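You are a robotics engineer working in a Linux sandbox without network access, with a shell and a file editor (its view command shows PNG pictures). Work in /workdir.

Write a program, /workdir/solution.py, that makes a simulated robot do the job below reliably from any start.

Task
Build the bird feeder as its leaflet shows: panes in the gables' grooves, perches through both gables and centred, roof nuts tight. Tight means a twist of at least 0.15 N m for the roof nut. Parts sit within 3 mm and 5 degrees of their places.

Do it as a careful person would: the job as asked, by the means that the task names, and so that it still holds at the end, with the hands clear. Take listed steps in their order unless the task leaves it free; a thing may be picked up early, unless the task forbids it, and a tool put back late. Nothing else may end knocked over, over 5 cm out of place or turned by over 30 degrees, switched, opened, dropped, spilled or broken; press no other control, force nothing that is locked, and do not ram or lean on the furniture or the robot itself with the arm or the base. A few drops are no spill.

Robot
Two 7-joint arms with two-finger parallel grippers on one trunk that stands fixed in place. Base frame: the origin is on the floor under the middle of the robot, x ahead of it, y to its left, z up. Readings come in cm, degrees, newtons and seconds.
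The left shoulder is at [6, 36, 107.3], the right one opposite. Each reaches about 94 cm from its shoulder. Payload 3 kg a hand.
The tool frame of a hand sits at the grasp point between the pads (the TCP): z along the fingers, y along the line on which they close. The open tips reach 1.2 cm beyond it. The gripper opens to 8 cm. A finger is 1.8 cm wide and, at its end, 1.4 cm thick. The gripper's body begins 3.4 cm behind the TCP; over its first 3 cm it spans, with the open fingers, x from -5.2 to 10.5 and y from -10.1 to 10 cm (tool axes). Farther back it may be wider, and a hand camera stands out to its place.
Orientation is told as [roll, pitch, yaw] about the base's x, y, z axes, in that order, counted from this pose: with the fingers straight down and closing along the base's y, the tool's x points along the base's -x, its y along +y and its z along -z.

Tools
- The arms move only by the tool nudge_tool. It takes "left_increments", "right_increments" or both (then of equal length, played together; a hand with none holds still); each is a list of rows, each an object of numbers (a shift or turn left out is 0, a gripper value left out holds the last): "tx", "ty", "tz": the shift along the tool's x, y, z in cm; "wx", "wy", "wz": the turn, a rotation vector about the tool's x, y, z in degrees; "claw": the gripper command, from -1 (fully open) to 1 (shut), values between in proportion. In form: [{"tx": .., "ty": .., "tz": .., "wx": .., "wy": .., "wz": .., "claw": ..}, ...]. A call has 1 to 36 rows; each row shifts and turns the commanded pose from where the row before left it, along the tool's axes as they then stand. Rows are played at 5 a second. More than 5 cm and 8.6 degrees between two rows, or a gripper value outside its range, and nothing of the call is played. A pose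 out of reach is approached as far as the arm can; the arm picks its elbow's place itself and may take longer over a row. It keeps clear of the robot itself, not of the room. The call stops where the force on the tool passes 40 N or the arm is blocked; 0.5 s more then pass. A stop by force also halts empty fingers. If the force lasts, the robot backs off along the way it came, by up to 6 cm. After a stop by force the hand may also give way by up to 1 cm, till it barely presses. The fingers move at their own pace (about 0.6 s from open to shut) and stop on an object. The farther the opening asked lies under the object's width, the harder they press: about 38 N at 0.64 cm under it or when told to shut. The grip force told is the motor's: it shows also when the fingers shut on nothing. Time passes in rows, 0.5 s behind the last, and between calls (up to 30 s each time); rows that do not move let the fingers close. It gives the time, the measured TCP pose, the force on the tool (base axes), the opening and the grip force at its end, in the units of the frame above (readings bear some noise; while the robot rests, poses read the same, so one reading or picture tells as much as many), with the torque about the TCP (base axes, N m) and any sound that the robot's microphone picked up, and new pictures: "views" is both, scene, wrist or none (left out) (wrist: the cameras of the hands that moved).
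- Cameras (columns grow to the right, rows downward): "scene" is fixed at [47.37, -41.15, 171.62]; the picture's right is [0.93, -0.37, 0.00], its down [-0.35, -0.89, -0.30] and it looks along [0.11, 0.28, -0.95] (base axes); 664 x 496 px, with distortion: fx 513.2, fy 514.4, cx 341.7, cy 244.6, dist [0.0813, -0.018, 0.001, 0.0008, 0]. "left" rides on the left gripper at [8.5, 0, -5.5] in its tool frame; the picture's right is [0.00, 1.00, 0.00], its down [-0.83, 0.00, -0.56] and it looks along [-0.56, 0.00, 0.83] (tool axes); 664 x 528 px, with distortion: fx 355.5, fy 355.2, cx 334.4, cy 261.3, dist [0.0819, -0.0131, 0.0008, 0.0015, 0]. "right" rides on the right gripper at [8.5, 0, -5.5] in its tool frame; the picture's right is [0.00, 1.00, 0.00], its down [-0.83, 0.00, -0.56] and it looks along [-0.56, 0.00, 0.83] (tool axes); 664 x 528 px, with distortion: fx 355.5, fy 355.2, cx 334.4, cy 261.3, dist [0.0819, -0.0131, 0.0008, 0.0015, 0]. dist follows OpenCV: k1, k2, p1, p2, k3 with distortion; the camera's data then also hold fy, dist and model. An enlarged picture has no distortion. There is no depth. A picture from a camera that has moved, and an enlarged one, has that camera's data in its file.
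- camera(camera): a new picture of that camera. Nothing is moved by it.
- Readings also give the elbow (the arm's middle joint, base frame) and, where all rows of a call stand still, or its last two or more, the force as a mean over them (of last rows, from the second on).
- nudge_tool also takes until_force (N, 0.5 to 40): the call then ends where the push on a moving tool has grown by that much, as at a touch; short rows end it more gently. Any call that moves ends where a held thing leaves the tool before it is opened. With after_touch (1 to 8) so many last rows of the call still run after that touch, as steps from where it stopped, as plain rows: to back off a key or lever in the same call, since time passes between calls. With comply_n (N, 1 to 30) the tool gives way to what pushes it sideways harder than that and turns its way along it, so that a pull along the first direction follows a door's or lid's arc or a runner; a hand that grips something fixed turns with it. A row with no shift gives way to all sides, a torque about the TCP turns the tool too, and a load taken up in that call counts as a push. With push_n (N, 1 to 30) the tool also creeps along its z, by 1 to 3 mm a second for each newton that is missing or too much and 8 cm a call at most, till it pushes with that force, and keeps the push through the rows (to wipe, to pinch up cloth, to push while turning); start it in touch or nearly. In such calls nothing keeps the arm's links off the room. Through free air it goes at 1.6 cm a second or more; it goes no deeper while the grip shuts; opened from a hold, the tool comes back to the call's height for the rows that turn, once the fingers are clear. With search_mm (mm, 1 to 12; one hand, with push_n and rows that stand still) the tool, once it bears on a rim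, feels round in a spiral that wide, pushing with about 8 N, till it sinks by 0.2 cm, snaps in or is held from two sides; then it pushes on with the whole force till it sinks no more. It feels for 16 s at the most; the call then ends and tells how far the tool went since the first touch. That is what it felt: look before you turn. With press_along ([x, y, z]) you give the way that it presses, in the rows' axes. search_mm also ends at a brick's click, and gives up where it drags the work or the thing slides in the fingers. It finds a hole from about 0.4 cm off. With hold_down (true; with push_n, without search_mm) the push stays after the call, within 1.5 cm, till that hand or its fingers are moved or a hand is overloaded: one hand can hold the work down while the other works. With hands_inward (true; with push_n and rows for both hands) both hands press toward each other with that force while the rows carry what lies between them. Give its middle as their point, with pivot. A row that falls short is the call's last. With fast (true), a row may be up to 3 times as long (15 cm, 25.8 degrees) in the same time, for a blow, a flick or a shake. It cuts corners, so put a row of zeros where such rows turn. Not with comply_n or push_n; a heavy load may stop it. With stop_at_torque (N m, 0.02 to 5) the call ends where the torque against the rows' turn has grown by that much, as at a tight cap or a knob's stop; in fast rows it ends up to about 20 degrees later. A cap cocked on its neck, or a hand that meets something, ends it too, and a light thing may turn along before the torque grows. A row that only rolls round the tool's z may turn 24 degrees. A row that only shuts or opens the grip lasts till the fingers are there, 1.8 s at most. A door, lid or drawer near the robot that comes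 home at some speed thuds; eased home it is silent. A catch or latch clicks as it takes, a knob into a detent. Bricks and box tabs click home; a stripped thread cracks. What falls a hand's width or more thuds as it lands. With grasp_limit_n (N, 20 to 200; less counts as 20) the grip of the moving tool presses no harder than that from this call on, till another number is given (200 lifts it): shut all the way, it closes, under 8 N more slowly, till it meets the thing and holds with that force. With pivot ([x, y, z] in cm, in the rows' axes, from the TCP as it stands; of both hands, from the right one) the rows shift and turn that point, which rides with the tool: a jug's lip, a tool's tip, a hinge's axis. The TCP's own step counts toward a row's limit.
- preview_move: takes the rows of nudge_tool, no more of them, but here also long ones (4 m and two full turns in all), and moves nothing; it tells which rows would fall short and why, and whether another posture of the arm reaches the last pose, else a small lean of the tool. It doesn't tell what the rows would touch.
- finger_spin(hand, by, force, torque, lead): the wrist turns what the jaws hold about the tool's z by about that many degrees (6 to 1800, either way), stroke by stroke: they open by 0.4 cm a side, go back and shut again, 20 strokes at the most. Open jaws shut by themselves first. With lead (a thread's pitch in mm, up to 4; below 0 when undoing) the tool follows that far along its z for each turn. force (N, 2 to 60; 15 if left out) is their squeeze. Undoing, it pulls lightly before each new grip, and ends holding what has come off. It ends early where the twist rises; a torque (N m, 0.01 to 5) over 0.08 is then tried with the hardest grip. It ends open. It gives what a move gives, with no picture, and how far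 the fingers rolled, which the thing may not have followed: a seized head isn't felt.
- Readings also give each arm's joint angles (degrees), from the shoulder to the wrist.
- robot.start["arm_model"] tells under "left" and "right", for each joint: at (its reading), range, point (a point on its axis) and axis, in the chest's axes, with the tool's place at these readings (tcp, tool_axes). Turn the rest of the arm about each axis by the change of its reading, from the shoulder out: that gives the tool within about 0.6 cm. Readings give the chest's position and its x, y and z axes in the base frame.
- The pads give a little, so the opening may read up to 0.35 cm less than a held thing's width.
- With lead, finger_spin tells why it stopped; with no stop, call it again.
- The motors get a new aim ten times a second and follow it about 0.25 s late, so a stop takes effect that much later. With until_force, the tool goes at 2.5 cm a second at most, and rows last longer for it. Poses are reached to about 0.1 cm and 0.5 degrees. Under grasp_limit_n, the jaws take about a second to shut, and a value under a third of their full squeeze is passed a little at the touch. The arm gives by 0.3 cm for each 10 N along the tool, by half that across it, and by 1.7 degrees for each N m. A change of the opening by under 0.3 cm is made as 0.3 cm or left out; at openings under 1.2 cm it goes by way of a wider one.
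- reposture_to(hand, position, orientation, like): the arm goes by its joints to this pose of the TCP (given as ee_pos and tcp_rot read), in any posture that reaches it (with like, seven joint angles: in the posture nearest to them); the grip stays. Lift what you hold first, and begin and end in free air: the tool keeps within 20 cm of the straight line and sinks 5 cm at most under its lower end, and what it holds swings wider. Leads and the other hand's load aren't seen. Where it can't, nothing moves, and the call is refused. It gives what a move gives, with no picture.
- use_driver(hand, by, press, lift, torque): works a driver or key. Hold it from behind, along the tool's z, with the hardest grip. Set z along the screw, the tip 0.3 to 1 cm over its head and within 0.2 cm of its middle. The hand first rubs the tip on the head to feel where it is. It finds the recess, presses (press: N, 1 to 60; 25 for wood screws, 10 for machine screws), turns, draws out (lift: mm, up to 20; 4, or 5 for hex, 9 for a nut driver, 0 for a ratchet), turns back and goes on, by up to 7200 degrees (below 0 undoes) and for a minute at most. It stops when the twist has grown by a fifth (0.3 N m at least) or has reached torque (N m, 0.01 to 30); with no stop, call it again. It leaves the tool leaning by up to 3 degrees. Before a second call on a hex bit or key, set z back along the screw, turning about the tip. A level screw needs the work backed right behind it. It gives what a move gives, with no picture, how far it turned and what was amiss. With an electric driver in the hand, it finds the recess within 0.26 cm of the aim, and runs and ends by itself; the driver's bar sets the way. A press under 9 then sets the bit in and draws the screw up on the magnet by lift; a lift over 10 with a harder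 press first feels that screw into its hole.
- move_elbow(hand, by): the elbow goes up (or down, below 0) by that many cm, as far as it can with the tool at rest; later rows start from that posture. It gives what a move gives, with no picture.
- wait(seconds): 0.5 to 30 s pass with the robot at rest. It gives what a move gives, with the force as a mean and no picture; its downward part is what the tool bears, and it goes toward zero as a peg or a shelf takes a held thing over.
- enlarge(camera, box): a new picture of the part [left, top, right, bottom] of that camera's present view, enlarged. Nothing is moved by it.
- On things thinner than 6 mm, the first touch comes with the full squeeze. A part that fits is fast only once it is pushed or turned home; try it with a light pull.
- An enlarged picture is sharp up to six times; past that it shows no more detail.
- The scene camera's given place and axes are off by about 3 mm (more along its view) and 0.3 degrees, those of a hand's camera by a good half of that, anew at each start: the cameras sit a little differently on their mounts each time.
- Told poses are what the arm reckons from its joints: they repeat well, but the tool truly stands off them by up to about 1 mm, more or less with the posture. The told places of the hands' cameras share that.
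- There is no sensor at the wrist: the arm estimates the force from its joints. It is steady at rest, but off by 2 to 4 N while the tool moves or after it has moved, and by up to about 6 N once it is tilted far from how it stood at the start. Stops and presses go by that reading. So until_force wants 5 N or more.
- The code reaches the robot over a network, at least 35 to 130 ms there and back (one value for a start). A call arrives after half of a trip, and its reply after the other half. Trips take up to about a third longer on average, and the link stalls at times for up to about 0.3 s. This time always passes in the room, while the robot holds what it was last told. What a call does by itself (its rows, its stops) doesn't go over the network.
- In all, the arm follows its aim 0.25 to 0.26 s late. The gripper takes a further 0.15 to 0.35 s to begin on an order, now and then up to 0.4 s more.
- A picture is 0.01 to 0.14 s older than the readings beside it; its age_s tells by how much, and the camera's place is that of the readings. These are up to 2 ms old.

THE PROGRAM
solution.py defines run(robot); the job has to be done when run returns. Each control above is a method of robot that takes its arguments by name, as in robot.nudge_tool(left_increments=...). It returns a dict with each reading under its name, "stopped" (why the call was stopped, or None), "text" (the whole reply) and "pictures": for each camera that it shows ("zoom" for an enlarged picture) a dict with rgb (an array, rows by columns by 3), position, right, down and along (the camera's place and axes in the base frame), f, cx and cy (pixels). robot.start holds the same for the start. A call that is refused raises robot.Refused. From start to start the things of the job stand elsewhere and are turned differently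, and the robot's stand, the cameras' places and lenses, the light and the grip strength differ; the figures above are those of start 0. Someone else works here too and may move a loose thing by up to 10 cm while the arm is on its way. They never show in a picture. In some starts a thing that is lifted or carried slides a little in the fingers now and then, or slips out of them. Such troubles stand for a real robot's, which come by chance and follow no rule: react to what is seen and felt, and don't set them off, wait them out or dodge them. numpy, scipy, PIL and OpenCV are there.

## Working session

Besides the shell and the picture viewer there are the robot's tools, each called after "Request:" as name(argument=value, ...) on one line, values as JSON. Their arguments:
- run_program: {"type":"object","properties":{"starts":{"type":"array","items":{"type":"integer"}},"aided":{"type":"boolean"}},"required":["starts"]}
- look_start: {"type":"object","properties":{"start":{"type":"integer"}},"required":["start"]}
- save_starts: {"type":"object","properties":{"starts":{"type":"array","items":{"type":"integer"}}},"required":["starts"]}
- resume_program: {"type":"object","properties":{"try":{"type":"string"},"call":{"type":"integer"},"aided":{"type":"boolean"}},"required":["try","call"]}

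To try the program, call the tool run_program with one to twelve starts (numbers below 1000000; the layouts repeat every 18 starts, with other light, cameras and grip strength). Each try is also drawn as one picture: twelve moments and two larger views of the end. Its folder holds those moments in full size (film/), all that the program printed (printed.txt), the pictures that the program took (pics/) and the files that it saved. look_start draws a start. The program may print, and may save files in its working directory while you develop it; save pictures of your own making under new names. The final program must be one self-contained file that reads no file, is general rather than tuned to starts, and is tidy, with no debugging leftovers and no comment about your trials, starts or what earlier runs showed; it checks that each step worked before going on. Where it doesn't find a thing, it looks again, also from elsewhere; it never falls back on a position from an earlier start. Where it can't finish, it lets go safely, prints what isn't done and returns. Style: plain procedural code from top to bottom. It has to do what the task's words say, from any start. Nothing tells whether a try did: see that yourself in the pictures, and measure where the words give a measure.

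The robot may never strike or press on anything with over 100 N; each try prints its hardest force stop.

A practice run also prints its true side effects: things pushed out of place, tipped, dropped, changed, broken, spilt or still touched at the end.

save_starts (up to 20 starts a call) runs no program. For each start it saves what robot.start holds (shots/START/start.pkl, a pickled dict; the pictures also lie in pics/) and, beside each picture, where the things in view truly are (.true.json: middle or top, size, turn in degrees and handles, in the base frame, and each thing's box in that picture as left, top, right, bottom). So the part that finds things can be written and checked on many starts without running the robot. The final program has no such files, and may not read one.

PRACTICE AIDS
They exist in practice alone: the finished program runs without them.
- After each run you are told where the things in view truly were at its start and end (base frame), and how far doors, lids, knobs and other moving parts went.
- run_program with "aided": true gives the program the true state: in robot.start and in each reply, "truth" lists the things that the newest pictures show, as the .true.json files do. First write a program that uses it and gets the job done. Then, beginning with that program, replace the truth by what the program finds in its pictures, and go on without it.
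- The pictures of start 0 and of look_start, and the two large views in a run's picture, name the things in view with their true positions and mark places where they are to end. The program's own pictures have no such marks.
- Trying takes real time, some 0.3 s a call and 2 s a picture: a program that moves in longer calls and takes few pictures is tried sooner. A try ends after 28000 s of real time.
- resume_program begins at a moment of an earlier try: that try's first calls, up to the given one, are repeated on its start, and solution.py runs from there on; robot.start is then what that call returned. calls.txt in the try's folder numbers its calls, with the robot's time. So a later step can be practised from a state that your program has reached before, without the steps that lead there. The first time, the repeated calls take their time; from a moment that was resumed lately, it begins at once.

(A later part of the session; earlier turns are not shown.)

```bash
cd /workdir && cat p/10_geometry.py p/20_vision.py
```

```text
"""Builds the bird feeder of the leaflet.

Things are found by fitting their edges to the pictures of the hand cameras. One hand carries a part to
just before its seat, the other hand's camera measures it against the feeder, and it is slid home under a
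force limit and checked. Lengths are in cm, angles in degrees, poses are 4 x 4 matrices in the base frame.
"""
import cv2
import numpy as np
from scipy.spatial import ConvexHull
from scipy.spatial.transform import Rotation

TABLE = 74.0
HANDS = ('left', 'right')
OTHER = {'left': 'right', 'right': 'left'}
SIDE = {'left': 1, 'right': -1}
RANDOM = np.random.default_rng(0)

STATE = {}      # the robot, its newest readings and what is known of the table
MOUNT = {}      # hand: correction of its camera's pose
WORLD = {}      # thing: pose
HELD = {}       # hand: (thing, its pose in the tool frame)
SEATED = {}     # part: its pose in the frame of the feeder's floor
TAKEN = set()   # the parts that have left their first places


class Trouble(Exception):
    """A step that did not work."""


# ---------------------------------------------------------------- geometry

def frame(at=(0, 0, 0), turn=(0, 0, 0)):
    """The pose with this position and rotation vector; both may be arrays of many."""
    pose = np.tile(np.eye(4), np.broadcast_shapes(np.shape(at), np.shape(turn))[:-1] + (1, 1))
    pose[..., :3, :3] = Rotation.from_rotvec(np.radians(turn)).as_matrix()
    pose[..., :3, 3] = at
    return pose


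def inv(pose):
    return np.linalg.inv(pose)


def carry(pose, points):
    return points @ np.swapaxes(pose[..., :3, :3], -1, -2) + pose[..., None, :3, 3]


def unit(vectors):
    return vectors / (np.linalg.norm(vectors, axis=-1, keepdims=True) + 1e-12)


def rotation_of(pose):
    return np.degrees(Rotation.from_matrix(pose[:3, :3]).as_rotvec())


def yaw_of(pose):
    return np.degrees(np.arctan2(pose[1, 0], pose[0, 0]))


def wrap(angle):
    return (angle + 180) % 360 - 180


def shifted(pose, by):
    return frame(by) @ pose


def raised(pose, by):
    return shifted(pose, (0, 0, by))


def apart(a, b):
    """Distance and angle between two poses."""
    return np.linalg.norm(a[:3, 3] - b[:3, 3]), np.linalg.norm(rotation_of(inv(a) @ b))


DOWN = frame(turn=(0, 180, 0))      # fingers straight down
HALF_TURN = frame(turn=(0, 0, 180))


# ---------------------------------------------------------------- shapes
# An edge sample is a row of: point, direction, and the signed radius by which a round thing's outline
# stands off its axis. A solid is the list of corners of a convex piece.

def line(a, b, radius=0.0, end_radius=None):
    a, b = np.array(a, float), np.array(b, float)
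    count = max(3, int(np.linalg.norm(b - a) / 0.35))
    part = (np.arange(count)[:, None] + 1) / (count + 1)
    radii = radius + part * (0 if end_radius is None else end_radius - radius)
    return np.hstack([a + (b - a) * part, np.tile(unit(b - a), (count, 1)), radii])


def outline(corners):
    return np.vstack([line(a, b) for a, b in zip(corners, corners[1:] + corners[:1])])


def oblong(x0, x1, y0, y1, z):
    return outline([(x0, y0, z), (x1, y0, z), (x1, y1, z), (x0, y1, z)])


def ring(centre, axis, radius, count=20):
    angle = np.linspace(0, 2 * np.pi, count, endpoint=False)[:, None]
    u, v = np.eye(3)[(axis + 1) % 3], np.eye(3)[(axis + 2) % 3]
    return np.hstack([centre + radius * (np.cos(angle) * u + np.sin(angle) * v),
                      np.cos(angle) * v - np.sin(angle) * u, 0 * angle])


def round_sides(a, b, radius, end_radius=None):
    end_radius = radius if end_radius is None else end_radius
    return np.vstack([line(a, b, radius, end_radius), line(a, b, -radius, -end_radius)])


def cylinder(a, b, radius):
    axis = int(np.argmax(np.abs(np.subtract(b, a))))
    return np.vstack([ring(a, axis, radius, 10)[:, :3], ring(b, axis, radius, 10)[:, :3]])


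def prism(profile, axis, half):
    """The corners of a profile that is drawn out along an axis, one face after the other."""
    return np.array([np.insert(np.array(p, float), axis, end) for end in (-half, half) for p in profile])


def block(x0, x1, y0, y1, z0, z1):
    return prism([(y0, z0), (y1, z0), (y1, z1), (y0, z1)], 0, (x1 - x0) / 2) + ((x0 + x1) / 2, 0, 0)


def prism_edges(corners):
    near, far = (list(face) for face in np.split(corners, 2))
    return np.vstack([outline(near), outline(far)] + [line(a, b) for a, b in zip(near, far)])


def mirrored(half):
    return half + [(-a, b) for a, b in half[::-1]]


def surface(corners, step=0.6):
    """Points all over a convex solid."""
    points = []
    for a, b, c in corners[ConvexHull(corners).simplices]:
        count = int(max(np.linalg.norm(b - a), np.linalg.norm(c - a), np.linalg.norm(c - b)) / step * 2) + 1
        i, j = np.triu_indices(count + 1)
        points.append(a + np.outer(i, b - a) / count + np.outer(count - j, c - a) / count)
    points = np.vstack(points)
    return np.vstack([corners, points[np.unique(np.round(points / step), axis=0, return_index=True)[1]]])


def faces(corners):
    """The planes that bound a convex solid."""
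    return np.unique(np.round(ConvexHull(corners).equations, 5), axis=0)


def shape(edges, solids, opaque=True):
    return {'edges': np.vstack(edges), 'corners': np.vstack(solids),
            'faces': [faces(s) for s in solids] if opaque else [],
            'cloud': np.vstack([surface(s) for s in solids])}


def floor_shape():
    solids = [block(-8.5, 8.5, -5.7, 5.7, 0, 2)]
    edges = [prism_edges(solids[0])]
    for s in (-1, 1):
        edges += [oblong(6.15 * s, 7.45 * s, -4.05, 4.05, 2), oblong(-5.55, 5.55, 4.25 * s, 4.95 * s, 2),
                  round_sides((ROD_X * s, 0, 2), (ROD_X * s, 0, ROD_TOP - 0.1), 0.3),
                  ring((ROD_X * s, 0, ROD_TOP), 2, 0.2, 10)]
        solids.append(cylinder((ROD_X * s, 0, 2), (ROD_X * s, 0, ROD_TOP - 0.1), 0.29))
    return shape(edges, solids)


def ramp_shape():
    solid = prism(mirrored([(1.7, 0), (1.7, 1), (0.6, 2)]), 0, 6)
    return shape([prism_edges(solid)] + [ring((x, 0, 2), 2, 0.38) for x in (-ROD_X, ROD_X)], [solid])


def fence_shape():
    solid = block(-5.5, 5.5, -0.3, 0.3, 0.08, 3.2)
    return shape([prism_edges(solid)], [solid])


def gable_shape():
    ear = [(5.2, 1.1), (7, 1.5), (7.5, 2.1), (7.5, 3.7), (7, 4.3), (5.2, 4.7)]
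    edges = [prism_edges(prism(mirrored([(4, 0.08), (4, 1.1)] + ear + [(5.2, 9.55), (0.8, 11.9)]), 1, 0.6))]
    solids = [prism(mirrored([(5.2, 1.1), (5.2, 9.55), (0.8, 11.9)]), 1, 0.6), block(-4, 4, -0.6, 0.6, 0.08, 1.1)]
    for s in (-1, 1):
        solids.append(prism([(s * x, z) for x, z in ear], 1, 0.6))
        edges += [ring((6.4 * s, y, 2.9), 1, 0.53) for y in (-0.6, 0.6)]
        edges += [line((x * s, 0.6, 3.5), (x * s, 0.6, 10)) for x in (2.4, 2.8)]
    return shape(edges, solids)


def pane_shape():
    solid = prism(mirrored([(6.4, 0), (6.6, 0.28), (6.6, 7)]), 1, 0.15)
    stripes = [line((-5.8, y, z), (5.8, y, z))[::2] for y in (-0.16, 0.16) for z in (5.9, 6.23)]
    return shape([prism_edges(solid)] + stripes, [solid], opaque=False)


def perch_shape():
    edges = [round_sides((-9, 0, 0), (9, 0, 0), 0.45)]
    solid = [cylinder((-9, 0, 0), (9, 0, 0), 0.44), cylinder((-9.5, 0, 0), (9.5, 0, 0), 0.29)]
    for s in (-1, 1):
        edges += [round_sides((9 * s, 0, 0), (9.5 * s, 0, 0), 0.45, 0.3), ring((9.5 * s, 0, 0), 0, 0.3)]
    return shape(edges, [np.vstack(solid)])


def roof_shape():
    half = [(0.9, 3.17), (7.06, 0), (7.38, 0.48), (0.9, 3.96), (0.9, 5.2)]
    solids = [block(-9.5, 9.5, -0.9, 0.9, 3.17, 5.2)]
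    solids += [prism([(s * y, z) for y, z in half[:4]], 0, 9.5) for s in (-1, 1)]
    holes = [ring((x, 0, 5.2), 2, 0.38) for x in (-ROD_X, ROD_X)]
    return shape([prism_edges(prism(mirrored(half), 0, 9.5))] + holes, solids)


def bar_shape():
    solids = [block(-5.5, 5.5, -0.8, 0.8, 0, 0.8), cylinder((-1.1, 0, 3.7), (1.1, 0, 3.7), 0.3)]
    edges = [prism_edges(solids[0])]
    for s in (-1, 1):
        edges += [ring((ROD_X * s, 0, 0.8), 2, 0.39), round_sides((1.1 * s, 0, 0.9), (1.1 * s, 0, 2.8), 0.3)]
        solids.append(cylinder((1.1 * s, 0, 0.8), (1.1 * s, 0, 3.7), 0.29))
    return shape(edges, solids)


def nut_shape():
    edges = [ring((0, 0, 1.9), 2, 1.05, 48), ring((0, 0, 1.9), 2, 0.335), ring((0, 0, 0.6), 2, 1.1, 24),
             ring((0, 0, 0), 2, 0.73), round_sides((0, 0, 0.6), (0, 0, 1.8), 1.1),
             round_sides((0, 0, 0), (0, 0, 0.6), 0.73)]
    return shape(edges, [cylinder((0, 0, 0.6), (0, 0, 1.9), 1.08), cylinder((0, 0, 0), (0, 0, 0.6), 0.72)])


def rack_shape():
    solids = [block(-13.95, 13.95, -6, 6, 0, 0.6)]
    for name, x in RACK_SLOTS.items():
        half, top = {'fence': (0.35, 1.5), 'pane': (0.2, 3), 'gable': (0.65, 1.5)}[name.split()[0]]
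        solids += [block(x + s * half, x + s * (half + 0.5), -3.1, 3.1, 0.6, top) for s in (-1, 1)]
    return shape([prism_edges(solids[0])], solids)


def rest_shape():
    solids = [block(x - 0.6, x + 0.6, y0, y1, 0, 1.7) for x in (-6, 6)
              for y0, y1 in ((-3.4, -2.6), (-1.6, 1.6), (2.6, 3.4))] + [block(-5.4, 5.4, -0.6, 0.6, 0, 0.5)]
    return shape([prism_edges(s) for s in solids], solids)


ROD_X, ROD_TOP = 4.4, 16.57
RACK_SLOTS = {'fence 1': -12.42, 'fence 2': -8.22, 'pane 1': -3.71, 'pane 2': 0.92, 'gable 1': 6.36, 'gable 2': 12.3}
SHAPES = {'floor': floor_shape(), 'ramp': ramp_shape(), 'fence': fence_shape(), 'gable': gable_shape(),
          'pane': pane_shape(), 'perch': perch_shape(), 'roof': roof_shape(), 'bar': bar_shape(),
          'nut': nut_shape(), 'rack': rack_shape(), 'rest': rest_shape()}


def kind_of(name):
    return name.split()[0]


def shape_of(name):
    return SHAPES[kind_of(name)]


def hand_boxes(opening):
    """The hand as boxes (x0, x1, y0, y1, z0, z1) in the tool frame: fingers, body, wrist, then the camera."""
    y = opening / 2
    return np.array([(-0.9, 0.9, y, y + 1.45, -0.9, 1.2), (-0.9, 0.9, -y - 1.45, -y, -0.9, 1.2),
                     (-1.1, 1.1, y + 0.5, y + 2.7, -3.4, -0.9), (-1.1, 1.1, -y - 2.7, -y - 0.5, -3.4, -0.9),
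                     (-1.8, 1.8, -9.75, 9.75, -3.9, -3.4), (-1.9, 1.9, -10.3, 10.3, -5.5, -3.9),
                     (-2.3, 2.3, -10.3, 10.3, -7.5, -5.5), (-3.2, 3.2, -10.3, 10.3, -15, -7.5),
                     (-4.5, 4.5, -3.2, 3.2, -24, -10.3), (-5.2, -2.9, -1.6, 1.6, -8.2, -4.6),
                     (3, 7.6, -0.5, 0.5, -9.5, -6.6), (7.5, 10.7, -1.2, 1.2, -8.4, -5)])


CAMERA_AT = np.array([8.5, 0, -5.5])
CAMERA_TILT = 34.2
HAND_POINTS = np.vstack([surface(block(*box), 1.4) for box in np.vstack([hand_boxes(1)[:2], hand_boxes(8)])])


# ---------------------------------------------------------------- fitting shapes to pictures
# A body is a rigid group whose pose is sought: (names, pivot, spread). The spread tells how far it may be
# off, as shifts along and turns about the pivot's axes.

def pixels(picture, local):
    """Where points that are given in the camera's frame lie in its picture."""
    return local[..., :2] / np.maximum(local[..., 2:], 0.5) * picture['f'] + (picture['cx'], picture['cy'])


def project(picture, edges, to_camera):
    """Pixel, unit normal and place in the camera's frame of each edge sample."""
    local = carry(to_camera, edges[:, :3])
    along = edges[:, 3:6] @ np.swapaxes(to_camera[..., :3, :3], -1, -2)
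    across = unit(np.cross(along, local))
    local = local + across * edges[:, 6:]
    return pixels(picture, local), unit(across[..., :2]), local


def inside(picture, spots, border=3):
    height, width = picture['rgb'].shape[:2]
    return np.all((spots > border) & (spots < (width - 1 - border, height - 1 - border)), axis=-1)


def lookup(image, spots):
    rows = np.clip(np.rint(spots[..., 1]), 0, image.shape[0] - 1).astype(int)
    return image[rows, np.clip(np.rint(spots[..., 0]), 0, image.shape[1] - 1).astype(int)]


def behind(points, eye, pose, solids, margin):
    """Which points the convex solids, grown by the margin, hide from the eye."""
    back = inv(pose)
    points, eye = carry(back, points), carry(back, eye[None])
    hidden = np.zeros(len(points), bool)
    for planes in solids:
        height = points @ planes[:, :3].T + planes[:, 3] - margin
        rise = (eye - points) @ planes[:, :3].T + 1e-9
        cross = -height / rise
        hidden |= np.where(rise < 0, cross, 0).max(axis=1).clip(0) < np.where(rise > 0, cross, 1).min(axis=1).clip(0, 1)
    return hidden


def in_sight(picture, points, poses, name=None):
    """Which points are in the picture and hidden neither by a thing nor by a hand."""
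    eye = picture['pose'][:3, 3]
    local = carry(inv(picture['pose']), points)
    seen = inside(picture, pixels(picture, local)) & (local[:, 2] > 2)
    blinds = [(pose, shape_of(other)['faces'], -0.02 if other == name else 0.02) for other, pose in poses.items()]
    for blind in blinds + picture['blinds']:
        seen[seen] = ~behind(points[seen], eye, *blind)
    return seen


def visible_edges(picture, name, poses):
    edges = shape_of(name)['edges']
    local = project(picture, edges, inv(picture['pose']) @ poses[name])[2]
    steep = np.abs(np.sum(unit(local) * (edges[:, 3:6] @ (inv(picture['pose']) @ poses[name])[:3, :3].T), axis=1))
    return edges[in_sight(picture, carry(picture['pose'], local), poses, name) & (steep < 0.97)]


def moved_edges(edges, pose):
    return np.hstack([carry(pose, edges[:, :3]), edges[:, 3:6] @ pose[:3, :3].T, edges[:, 6:]])


def edge_field(picture, blur):
    """The direction of the picture's edges as a doubled angle, weak and strong ones alike."""
    gx, gy = (cv2.Sobel(picture['smooth'], cv2.CV_32F, *order, scale=1 / 8) for order in ((1, 0), (0, 1)))
    field = np.dstack([(gx * gx - gy * gy).sum(axis=2), (2 * gx * gy).sum(axis=2)])
    return cv2.GaussianBlur(field / (np.linalg.norm(field, axis=2, keepdims=True) + 25), (0, 0), max(blur, 0.7))


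def agreement(picture, edges, poses, blur):
    """How well the edges lie on the picture's for each of many poses; blur is in cm."""
    edges = edges[::len(edges) // 220 + 1]
    spots, normal, local = project(picture, edges, inv(picture['pose']) @ poses)
    field = lookup(edge_field(picture, blur * picture['f'] / max(np.median(local[0, :, 2]), 5)), spots)
    nx, ny = normal[..., 0], normal[..., 1]
    return np.mean((field[..., 0] * (nx * nx - ny * ny) + field[..., 1] * 2 * nx * ny) * inside(picture, spots), axis=-1)


def rough_offset(pictures, body, poses):
    """The body's most likely offset, from random trials in a shrinking range."""
    names, pivot, spread = body
    views = [(p, np.vstack([moved_edges(visible_edges(p, n, poses), inv(pivot) @ poses[n]) for n in names]))
             for p in pictures]
    views = [(p, edges) for p, edges in views if len(edges) > 10]
    best = np.zeros((1, 6))
    for width, count in ((1, 900), (0.4, 450), (0.15, 300)) if views else ():
        trials = best[RANDOM.integers(len(best), size=count)] + RANDOM.normal(size=(count, 6)) * spread * width
        trials[:len(best)] = best
        moves = pivot @ frame(trials[:, :3], trials[:, 3:])
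        score = sum(agreement(p, edges, moves, 0.03 + 0.2 * width * max(spread[:3])) * len(edges) ** 0.5
                    for p, edges in views)
        best = trials[np.argsort(-score * (1 - 0.005 * np.sum((trials / spread) ** 2, axis=1)))[:5]]
    return best[0]


def nearest_edges(picture, spots, normal, reach):
    """For each spot the offset along its normal to the best edge within reach (pixels), and its strength."""
    steps = np.arange(-reach - 2, reach + 2.01, 0.5)
    profile = 0
    for aside in (-2, 0, 2):
        at = (spots + aside * normal[:, ::-1] * (1, -1))[:, None] + normal[:, None] * steps[:, None]
        profile = profile + cv2.remap(picture['smooth'], at.astype(np.float32), None, cv2.INTER_CUBIC,
                                      borderMode=cv2.BORDER_REPLICATE) / 3
    slope = np.linalg.norm(profile[:, 2:] - profile[:, :-2], axis=2)
    before, here, after, steps = slope[:, :-2], slope[:, 1:-1], slope[:, 2:], steps[2:-2]
    merit = np.where((here >= before) & (here > after), np.sqrt(here) * np.exp(-1.5 * (steps / reach) ** 2), 0)
    pick = np.arange(len(spots)), merit.argmax(axis=1)
    bend = np.minimum(before[pick] - 2 * here[pick] + after[pick], -1e-6)
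    offset = steps[pick[1]] + np.clip(0.25 * (before[pick] - after[pick]) / bend, -0.5, 0.5)
    return offset, np.where(merit[pick] > 0, here[pick], 0)


def match_edges(picture, name, poses, reach):
    """A thing's visible edge samples with the picture's edge that each belongs to and its weight."""
    edges = visible_edges(picture, name, poses)
    if len(edges) < 3:
        return None
    spots, normal, local = project(picture, edges, inv(picture['pose']) @ poses[name])
    scale = picture['f'] / np.median(local[:, 2])
    offset, strength = nearest_edges(picture, spots, normal, max(reach * scale, 2))
    return {'edges': edges, 'spots': spots + normal * offset[:, None], 'normal': normal,
            'weight': np.clip((strength - 2) / 6, 0, 1), 'hit': (np.abs(offset) < max(0.04 * scale, 0.9)) & (strength > 3.5)}


def fit(pictures, bodies, start=None, reaches=(0.25, 0.18, 0.12, 0.08, 0.08)):
    """Fits the bodies to the pictures; the camera of each station may be off by its picture's sway.

    Gives the poses of all things, the share of each thing's edges that was found, and the cameras' offsets.
    """
    start = dict(WORLD if start is None else start)
    bodies = [(names, pivot, np.array(spread, float)) for names, pivot, spread in bodies]
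    sways = {p['station']: p['sway'] for p in pictures}
    slots = {station: len(bodies) + i for i, station in enumerate(sways)}
    spread = np.concatenate([body[2] for body in bodies] + [np.repeat(sway, 3) * (1, 1, 2, 1, 1, 1) for sway in sways.values()])
    offsets = np.zeros((len(spread) // 6, 6))
    offsets[:len(bodies)] = [rough_offset(pictures, body, start) for body in bodies]

    def placed():
        moves, poses = frame(offsets[:, :3], offsets[:, 3:]), dict(start)
        for move, (names, pivot, _) in zip(moves, bodies):
            poses.update({name: pivot @ move @ inv(pivot) @ start[name] for name in names})
        return poses, [dict(p, pose=p['pose'] @ moves[slots[p['station']]]) for p in pictures], moves

    for reach in reaches:
        poses, views, moves = placed()
        matches = [(v, b, name, match_edges(view, name, poses, reach))
                   for v, view in enumerate(views) for b, body in enumerate(bodies) for name in body[0]]
        matches = [match for match in matches if match[3]]
        for _ in range(3):
            poses, views, moves = placed()
            stiffness, pull = np.diag(spread ** -2), -offsets.ravel() / spread ** 2
            for v, b, name, match in matches:
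                to_camera = inv(views[v]['pose'])
                spots, _, local = project(views[v], match['edges'], to_camera @ poses[name])
                miss = np.sum((match['spots'] - spots) * match['normal'], axis=1) * local[:, 2] / views[v]['f']
                way = np.column_stack([match['normal'], -np.sum(match['normal'] * local[:, :2], axis=1) / local[:, 2]])
                axes = to_camera @ bodies[b][1] @ moves[b]
                change = np.zeros((len(miss),) + offsets.shape)
                change[:, b] = np.hstack([way @ axes[:3, :3], np.radians(np.cross(local - axes[:3, 3], way) @ axes[:3, :3])])
                change[:, slots[views[v]['station']]] = -np.hstack([way, np.radians(np.cross(local, way))])
                change = change.reshape(len(miss), -1)
                weight = match['weight'] / (1 + (miss / (reach / 4)) ** 2) / 0.05 ** 2
                stiffness += change.T @ (change * weight[:, None])
                pull += change.T @ (miss * weight)
            offsets += np.linalg.solve(stiffness, pull).reshape(-1, 6)
    poses, views, moves = placed()
    found = {}
    for name in (name for body in bodies for name in body[0]):
        hits = np.concatenate([[]] + [match['hit'] for _, _, other, match in matches if other == name])
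        found[name] = hits.sum() / max(len(hits), 30)
    return poses, found, {station: moves[slot] for station, slot in slots.items()}


# ---------------------------------------------------------------- finding things on the table

CELL = 0.5
GRID = np.stack(np.meshgrid(np.arange(38, 104, CELL), np.arange(-72, 36, CELL), [TABLE], indexing='ij'), -1)[:, :, 0]

# Hue against the table's, as the logarithms of red and of blue over green.
HUES = {'floor': (0.34, -0.53), 'ramp': (0.37, -0.6), 'gable': (0.37, -0.57), 'perch': (0.42, -0.5),
        'roof': (0.8, -0.35), 'bar': (0.14, -0.21), 'nut': (0.28, -0.85), 'fence': (-0.2, -0.07),
        'pane': (0, -0.2), 'rack': (0.15, -0.32), 'rest': (0.18, -0.32)}


def hue_map(picture):
    """The hue of each pixel against that of the table."""
    level = np.log(picture['smooth'] + 8)
    hue = level[..., [0, 2]] - level[..., [1]]
    spots = pixels(picture, carry(inv(picture['pose']), GRID.reshape(-1, 3)))
    samples = lookup(hue, spots[inside(picture, spots)])
    blueness = samples[:, 1] - samples[:, 0]
    return hue - np.median(samples[blueness > np.percentile(blueness, 95) - 0.1], axis=0)


def map_table(pictures):
    """Notes the outline of the table top."""
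    bare = np.zeros(GRID.shape[:2], np.uint8)
    for picture in pictures:
        spots = pixels(picture, carry(inv(picture['pose']), GRID))
        bare |= inside(picture, spots) & (np.linalg.norm(lookup(picture['hue'], spots), axis=-1) < 0.1)
    count, labels, stats, _ = cv2.connectedComponentsWithStats(cv2.morphologyEx(bare, cv2.MORPH_OPEN, np.ones((3, 3))))
    if count < 2 or stats[1:, 4].max() < 1500:
        raise Trouble('the table is not seen')
    top = np.zeros_like(bare)
    cv2.fillConvexPoly(top, cv2.convexHull(cv2.findNonZero(np.uint8(labels == 1 + stats[1:, 4].argmax()))), 1)
    STATE['top'] = top > 0
    STATE['rim'] = cv2.distanceTransform(top, cv2.DIST_L2, 5) * CELL


def map_clutter(pictures):
    """Notes what stands on the table and has no part in the job, and the leaflets that lean behind it."""
    bare, covered = np.zeros((2,) + GRID.shape[:2], bool)
    for picture in pictures:
        seen = in_sight(picture, GRID.reshape(-1, 3), WORLD).reshape(bare.shape)
        plain = np.linalg.norm(lookup(picture['hue'], pixels(picture, carry(inv(picture['pose']), GRID))), axis=-1) < 0.13
        bare |= seen & plain
        covered |= seen & ~plain
    clutter = cv2.morphologyEx(np.uint8(covered & ~bare & (STATE['rim'] > 1)), cv2.MORPH_OPEN, np.ones((6, 6))) > 0
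    clutter = [GRID[::2, ::2][clutter[::2, ::2]] + (0, 0, z) for z in (0.5, 3, 5.5, 8.3)]
    back_edge = GRID[np.nonzero(STATE['top'])[0].max(), ::3]
    STATE['clutter'] = np.vstack(clutter + [back_edge + (0.5 + 0.45 * z, 0, z) for z in np.arange(0, 30, 1.5)])


def colour_map(picture, name):
    """How well each pixel's hue suits the thing; what belongs to known things counts less."""
    suits = np.exp(-np.sum((np.maximum(picture['hue'], -0.9) - HUES[kind_of(name)]) ** 2, axis=-1) / 0.16 ** 2)
    for corners in picture['fingers']:
        cv2.fillConvexPoly(suits, cv2.convexHull(np.rint(pixels(picture, corners)).astype(np.int32)), 0)
    taken = np.zeros(suits.shape, np.uint8)
    for other, pose in WORLD.items():
        corners = shape_of(other)['corners'][:8 if other == 'floor' else None]
        spots = pixels(picture, carry(inv(picture['pose']) @ pose, corners))
        cv2.fillConvexPoly(taken, cv2.convexHull(np.rint(spots).astype(np.int32)), 1)
    return np.pad(np.where(taken, 0.25 * suits, suits)[1:-1, 1:-1], 1).astype(np.float32)


def likely_poses(group, pictures):
    """The best few poses for a group, each with the share of it that has the right hue there.

    The group maps names to poses in a frame that lies on the table top.
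    """
    above = {'pose': raised(DOWN, 200), 'f': 1, 'cx': 9, 'cy': 9, 'rgb': np.zeros((19, 19)), 'blinds': []}
    edges = np.vstack([moved_edges(visible_edges(above, name, group), pose) for name, pose in group.items()])
    marks = {}
    for name, pose in group.items():
        cloud = carry(pose, shape_of(name)['cloud'])
        cloud = cloud[in_sight(above, cloud, group, name) & (cloud[:, 2] < 8)]
        middle = pose[:3, 3] if kind_of(name) == 'perch' else cloud.mean(axis=0)
        marks[name] = (0.85 * cloud + 0.15 * middle)[RANDOM.permutation(len(cloud))[:36 // len(group)]]
    every = np.vstack(list(marks.values()))
    stride = 1 if np.ptp(every[:, :2], axis=0).min() < 6 else 2
    cells = GRID[::stride, ::stride][STATE['top'][::stride, ::stride]]
    turns = frame(turn=np.outer(np.arange(0, 360, np.clip(25 * stride / np.abs(every[:, :2]).max(), 4, 30)), (0, 0, 1)))
    found = []
    for picture in pictures:
        to_camera, suits = inv(picture['pose']), {name: colour_map(picture, name) for name in group}
        wide = cv2.dilate(np.max(list(suits.values()), axis=0), np.ones((int(picture['f'] / 25) | 1,) * 2))
        near = cells[lookup(wide, pixels(picture, carry(to_camera, cells + (0, 0, every[:, 2].mean())))) > 0.3]
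        if not len(near):
            continue
        centres = carry(to_camera, near)[:, None]
        colour = np.array([sum(lookup(suits[name], pixels(picture, centres + carry(turn, some) @ to_camera[:3, :3].T)).sum(axis=1)
                               for name, some in marks.items()) for turn in turns]) / len(every)
        best = np.unravel_index(np.argsort(-colour, axis=None)[:4000], colour.shape)
        poses = frame(near[best[1]]) @ turns[best[0]]
        found += zip(agreement(picture, edges, poses, 0.2 * stride) * (0.2 + colour[best]), colour[best], poses)
    found.sort(key=lambda entry: -entry[0])
    chosen = []
    for score, colour, pose in found[:2000]:
        if len(chosen) < 3 and score > 0.5 * found[0][0] and all(apart(pose, other)[0] > 1.2 for _, other in chosen):
            chosen.append((colour, pose))
    return chosen
```

```bash
cd /workdir && cat p/30_motion.py
```

```text
# ---------------------------------------------------------------- moving

def reading(hand, what):
    return STATE['reading'][f'{hand}_{what}']


def tool(hand):
    pose = frame(reading(hand, 'ee_pos'))
    pose[:3, :3] = Rotation.from_euler('xyz', reading(hand, 'tcp_rot'), degrees=True).as_matrix()
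    return pose @ DOWN


def call(control, **arguments):
    reply = getattr(STATE['robot'], control)(**arguments)
    STATE['reading'].update(reply)
    for hand, (name, grip) in HELD.items():
        WORLD[name] = tool(hand) @ grip
    return reply


def shoulder(hand):
    return np.array([6, 36 * SIDE[hand], 0]) + STATE['reading']['chest position']


def posture(hand, poses):
    """With the elbow up: the wrist's distance from the shoulder, its bearing, and the last joint's angle."""
    fingers = poses[..., :3, 2]
    flange = poses[..., :3, 3] - 21.04 * fingers - shoulder(hand)
    forearm = unit(flange)
    for _ in range(4):
        out = unit(forearm - fingers * np.sum(forearm * fingers, axis=-1, keepdims=True))
        wrist = flange - 8.8 * out
        stretch = np.linalg.norm(wrist, axis=-1)
        bend = np.arccos(np.clip((stretch ** 2 + 39.28 ** 2 - 32.66 ** 2) / (2 * 39.28 * stretch), -1, 1))
        slope = np.arcsin(wrist[..., 2] / stretch) - bend - np.radians(12.1)
        forearm = unit(wrist * (1, 1, 0)) * np.cos(slope)[..., None] + np.multiply.outer(np.sin(slope), (0, 0, 1))
    twist = np.degrees(np.arctan2(-np.sum(out * poses[..., :3, 1], axis=-1), -np.sum(out * poses[..., :3, 0], axis=-1)))
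    return stretch, np.degrees(np.arctan2(wrist[..., 1], wrist[..., 0])), wrap(SIDE[hand] * twist + 45) - 45


def strain(hand, poses):
    """Zero where the arm reaches a pose with ease, growing toward its limits, infinite beyond them."""
    stretch, _, twist = posture(hand, poses)
    twist = np.abs(twist + 45)
    cost = np.maximum(stretch - 68.5, 0) ** 2 + np.maximum(twist - 145, 0) / 4
    return np.where((stretch < 71.3) & (stretch > 24) & (twist < 161), cost, np.inf)


def within_reach(hand, pose):
    """The pose, drawn in toward the shoulder as far as the arm needs it."""
    excess = max(posture(hand, pose)[0] - 71.3, 0)
    return shifted(pose, 1.1 * excess * unit((shoulder(hand) - pose[:3, 3]) * (1, 1, 0)))


def lean_and_yaw(pose):
    axis = np.cross((0, 0, -1), pose[:3, 2])
    lean = unit(axis) * np.degrees(np.arctan2(np.linalg.norm(axis), -pose[2, 2]))
    return lean, yaw_of(frame(turn=-lean) @ pose @ DOWN)


def way(hand, start, goal, step=4.5):
    """Poses on a straight line that set off and arrive gently; the wrist turns the way it has room for."""
    (lean, yaw), (goal_lean, goal_yaw) = lean_and_yaw(start), lean_and_yaw(goal)
    turn = wrap(goal_yaw - yaw)
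    if abs(turn) > 15:
        _, bearing, twist = posture(hand, np.array([start, goal]))
        expected = SIDE[hand] * (twist[1] - reading(hand, 'joint angles')[6]) + bearing[1] - bearing[0]
        turn = expected + wrap(turn - expected)
    angle = np.hypot(turn, np.linalg.norm(goal_lean - lean))
    count = int(1.3 * max(apart(start, goal)[0] / step, angle / 8)) + 2
    speed = np.minimum(np.minimum(np.arange(count), np.arange(count)[::-1]) + 0.5, count / 4.5)
    part = (np.cumsum(speed) / speed.sum())[:, None]
    return list(frame(start[:3, 3] + part * (goal[:3, 3] - start[:3, 3]), lean + part * (goal_lean - lean))
                @ frame(turn=(yaw + part * turn) * (0, 0, 1)) @ DOWN)


def play(hand, poses, opening=None, **options):
    """Takes the hand through the poses; tells whether it was stopped on the way."""
    rows = []
    for before, after in zip([tool(hand)] + poses, poses):
        step = inv(before) @ after
        values = map(float, np.concatenate([step[:3, 3], rotation_of(step)]))
        rows.append(dict(zip(('tx', 'ty', 'tz', 'wx', 'wy', 'wz'), values)))
    if opening is not None and hand not in HELD:
        rows[0]['claw'] = 1 - opening / 4
    return any(call('nudge_tool', **{f'{hand}_increments': rows[first:first + 36]}, **options)['stopped']
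               for first in range(0, len(rows), 36))


def glide(hand, goal, step=2.0, **options):
    return play(hand, way(hand, tool(hand), goal, step) + [goal], **options)


def set_opening(hand, opening):
    call('nudge_tool', **{f'{hand}_increments': [{'claw': 1 - opening / 4}]})


def settle(hand, goal, back=(0, 0, 0.4), tolerance=0.045):
    """Brings the hand exactly to a pose close by; a step back and in again overcomes the joints' friction."""
    for _ in range(3):
        distance, angle = apart(tool(hand), goal)
        if distance < tolerance and angle < 0.25:
            return
        aside = shifted(goal, back) @ frame(turn=(0, 0, 1.5 * (angle >= 0.25)))
        play(hand, way(hand, tool(hand), aside, 1) + [goal] * 3)


def obstacles(leave_out=(), poses=None):
    poses = WORLD if poses is None else poses
    return np.vstack([STATE['clutter']] + [carry(pose, shape_of(name)['cloud'])
                                           for name, pose in poses.items() if name not in leave_out])


def clearance(pose, opening, points, approach=(0, 0, 12)):
    """The least room between the hand and the points while it comes in to a pose from the given offset."""
    points = points[np.linalg.norm(points[:, :2] - pose[:2, 3] - np.divide(approach[:2], 2), axis=1)
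                    < 14 + np.linalg.norm(approach[:2]) / 2]
    room = 3.0
    for part in (0, 0.1, 0.3, 0.5, 0.75, 1):
        local = carry(inv(shifted(pose, np.multiply(approach, part))), points)
        local = local[np.all((local > (-8, -13, -26)) & (local < (14, 13, 4)), axis=1)]
        for box in hand_boxes(opening):
            room = np.maximum(box[::2] - local, local - box[1::2]).max(axis=1).min(initial=room)
    return room


def height_needed(hand, poses):
    """The height of the TCP from which the hand and its load pass over everything along the poses."""
    name, grip = HELD.get(hand, (None, None))
    riders = [name] + (list(SEATED) if name == 'floor' else [])
    points = obstacles(riders)
    heights = np.full(GRID.shape[:2], TABLE, np.float32)
    cells = np.clip(np.rint((points[:, :2] - GRID[0, 0, :2]) / CELL).astype(int), 0, np.array(heights.shape) - 1)
    np.maximum.at(heights, tuple(cells.T), points[:, 2])
    heights = cv2.dilate(heights, cv2.getStructuringElement(cv2.MORPH_ELLIPSE, (7, 7)))
    body = HAND_POINTS if name is None else np.vstack([HAND_POINTS, carry(grip, shape_of(name)['cloud'])])
    body = carry(np.array(poses), body)
    below = lookup(heights, ((body[..., :2] - GRID[0, 0, :2]) / CELL)[..., ::-1])
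    return np.max(below - body[..., 2] + np.array(poses)[:, 2:3, 3]) + 1.5


def travel(hand, goal, opening=None):
    """Up, over everything and down to the goal."""
    start, step = tool(hand), 3.0 if hand in HELD else 4.5
    height = height_needed(hand, [start] + way(hand, start, goal, 2))
    corners = [start] + [within_reach(hand, raised(pose, max(height - pose[2, 3], 0))) for pose in (start, goal)] + [goal]
    poses = []
    for a, b in zip(corners, corners[1:]):
        if max(apart(a, b)) > 0.01:
            poses += way(hand, a, b, step)
    poses = [within_reach(hand, pose) for pose in poses] + [goal] * 2
    if play(hand, poses, opening):
        raise Trouble(f'the {hand} hand was stopped on its way')
    if apart(tool(hand), goal)[0] > 0.6 or apart(tool(hand), goal)[1] > 2.5:
        raise Trouble(f'the {hand} hand did not get to its goal')


def park(hand):
    home = frame((44, 36 if hand == 'left' else -56, 106), (0, 0, -30 * SIDE[hand])) @ DOWN
    if apart(tool(hand), home)[0] > 3:
        travel(hand, home, opening=8)


# ---------------------------------------------------------------- looking

def camera_pose(hand):
    at_mount = frame(CAMERA_AT, (0, -CAMERA_TILT, 0)) @ frame(turn=(0, 0, 90))
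    return tool(hand) @ at_mount


def snapshot(hand, points=None, sway=(0.1, 0.12)):
    """A picture of the hand's camera without distortion, enlarged to what shows the points."""
    lens = STATE['robot'].start['pictures'][hand]
    size = np.array(lens['rgb'].shape[1::-1])
    corner, span = np.zeros(2), size
    if points is not None:
        spots = np.clip(pixels(lens, carry(inv(camera_pose(hand)), points)), 0, size)
        span = size * np.clip(np.max((np.ptp(spots, axis=0) * 1.08 + 24) / size), 1 / 4, 1)
        corner = np.clip((spots.min(axis=0) + spots.max(axis=0) - span) / 2, 0, size - span)
    picture = dict(call('enlarge', camera=hand, box=[int(v) for v in (*corner, *(corner + span))])['pictures']['zoom'])
    pose = camera_pose(hand)
    pose[:3, :3] = Rotation.from_matrix(np.column_stack([picture['right'], picture['down'], picture['along']])).as_matrix()
    pose = pose @ MOUNT.get(hand, np.eye(4))
    boxes = {h: [block(*box) for box in hand_boxes(reading(h, 'finger_gap'))[:5 if h == hand else None]] for h in HANDS}
    return dict(picture, pose=pose, station=(hand, STATE['reading']['t']), sway=sway if hand in MOUNT else (0.15, 0.2),
                smooth=cv2.GaussianBlur(picture['rgb'].astype(np.float32), (0, 0), 0.9),
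                blinds=[(tool(h), [faces(box) for box in boxes[h]], 0.06) for h in HANDS],
                fingers=[carry(inv(pose) @ tool(hand), box) for box in boxes[hand][:4]])


def corners_of(names):
    return np.vstack([carry(WORLD[name], shape_of(name)['corners']) for name in names])


def viewpoint(target, bearing, elevation, distance):
    """The tool's pose from which its camera, at that bearing and elevation from the target, looks at it."""
    pose = frame(target, (0, 0, bearing + 180)) @ frame(turn=(0, elevation - 90, 0)) @ frame((0, 0, distance))
    return pose @ frame(turn=(0, CAMERA_TILT, 0)) @ DOWN @ frame(-CAMERA_AT)
```

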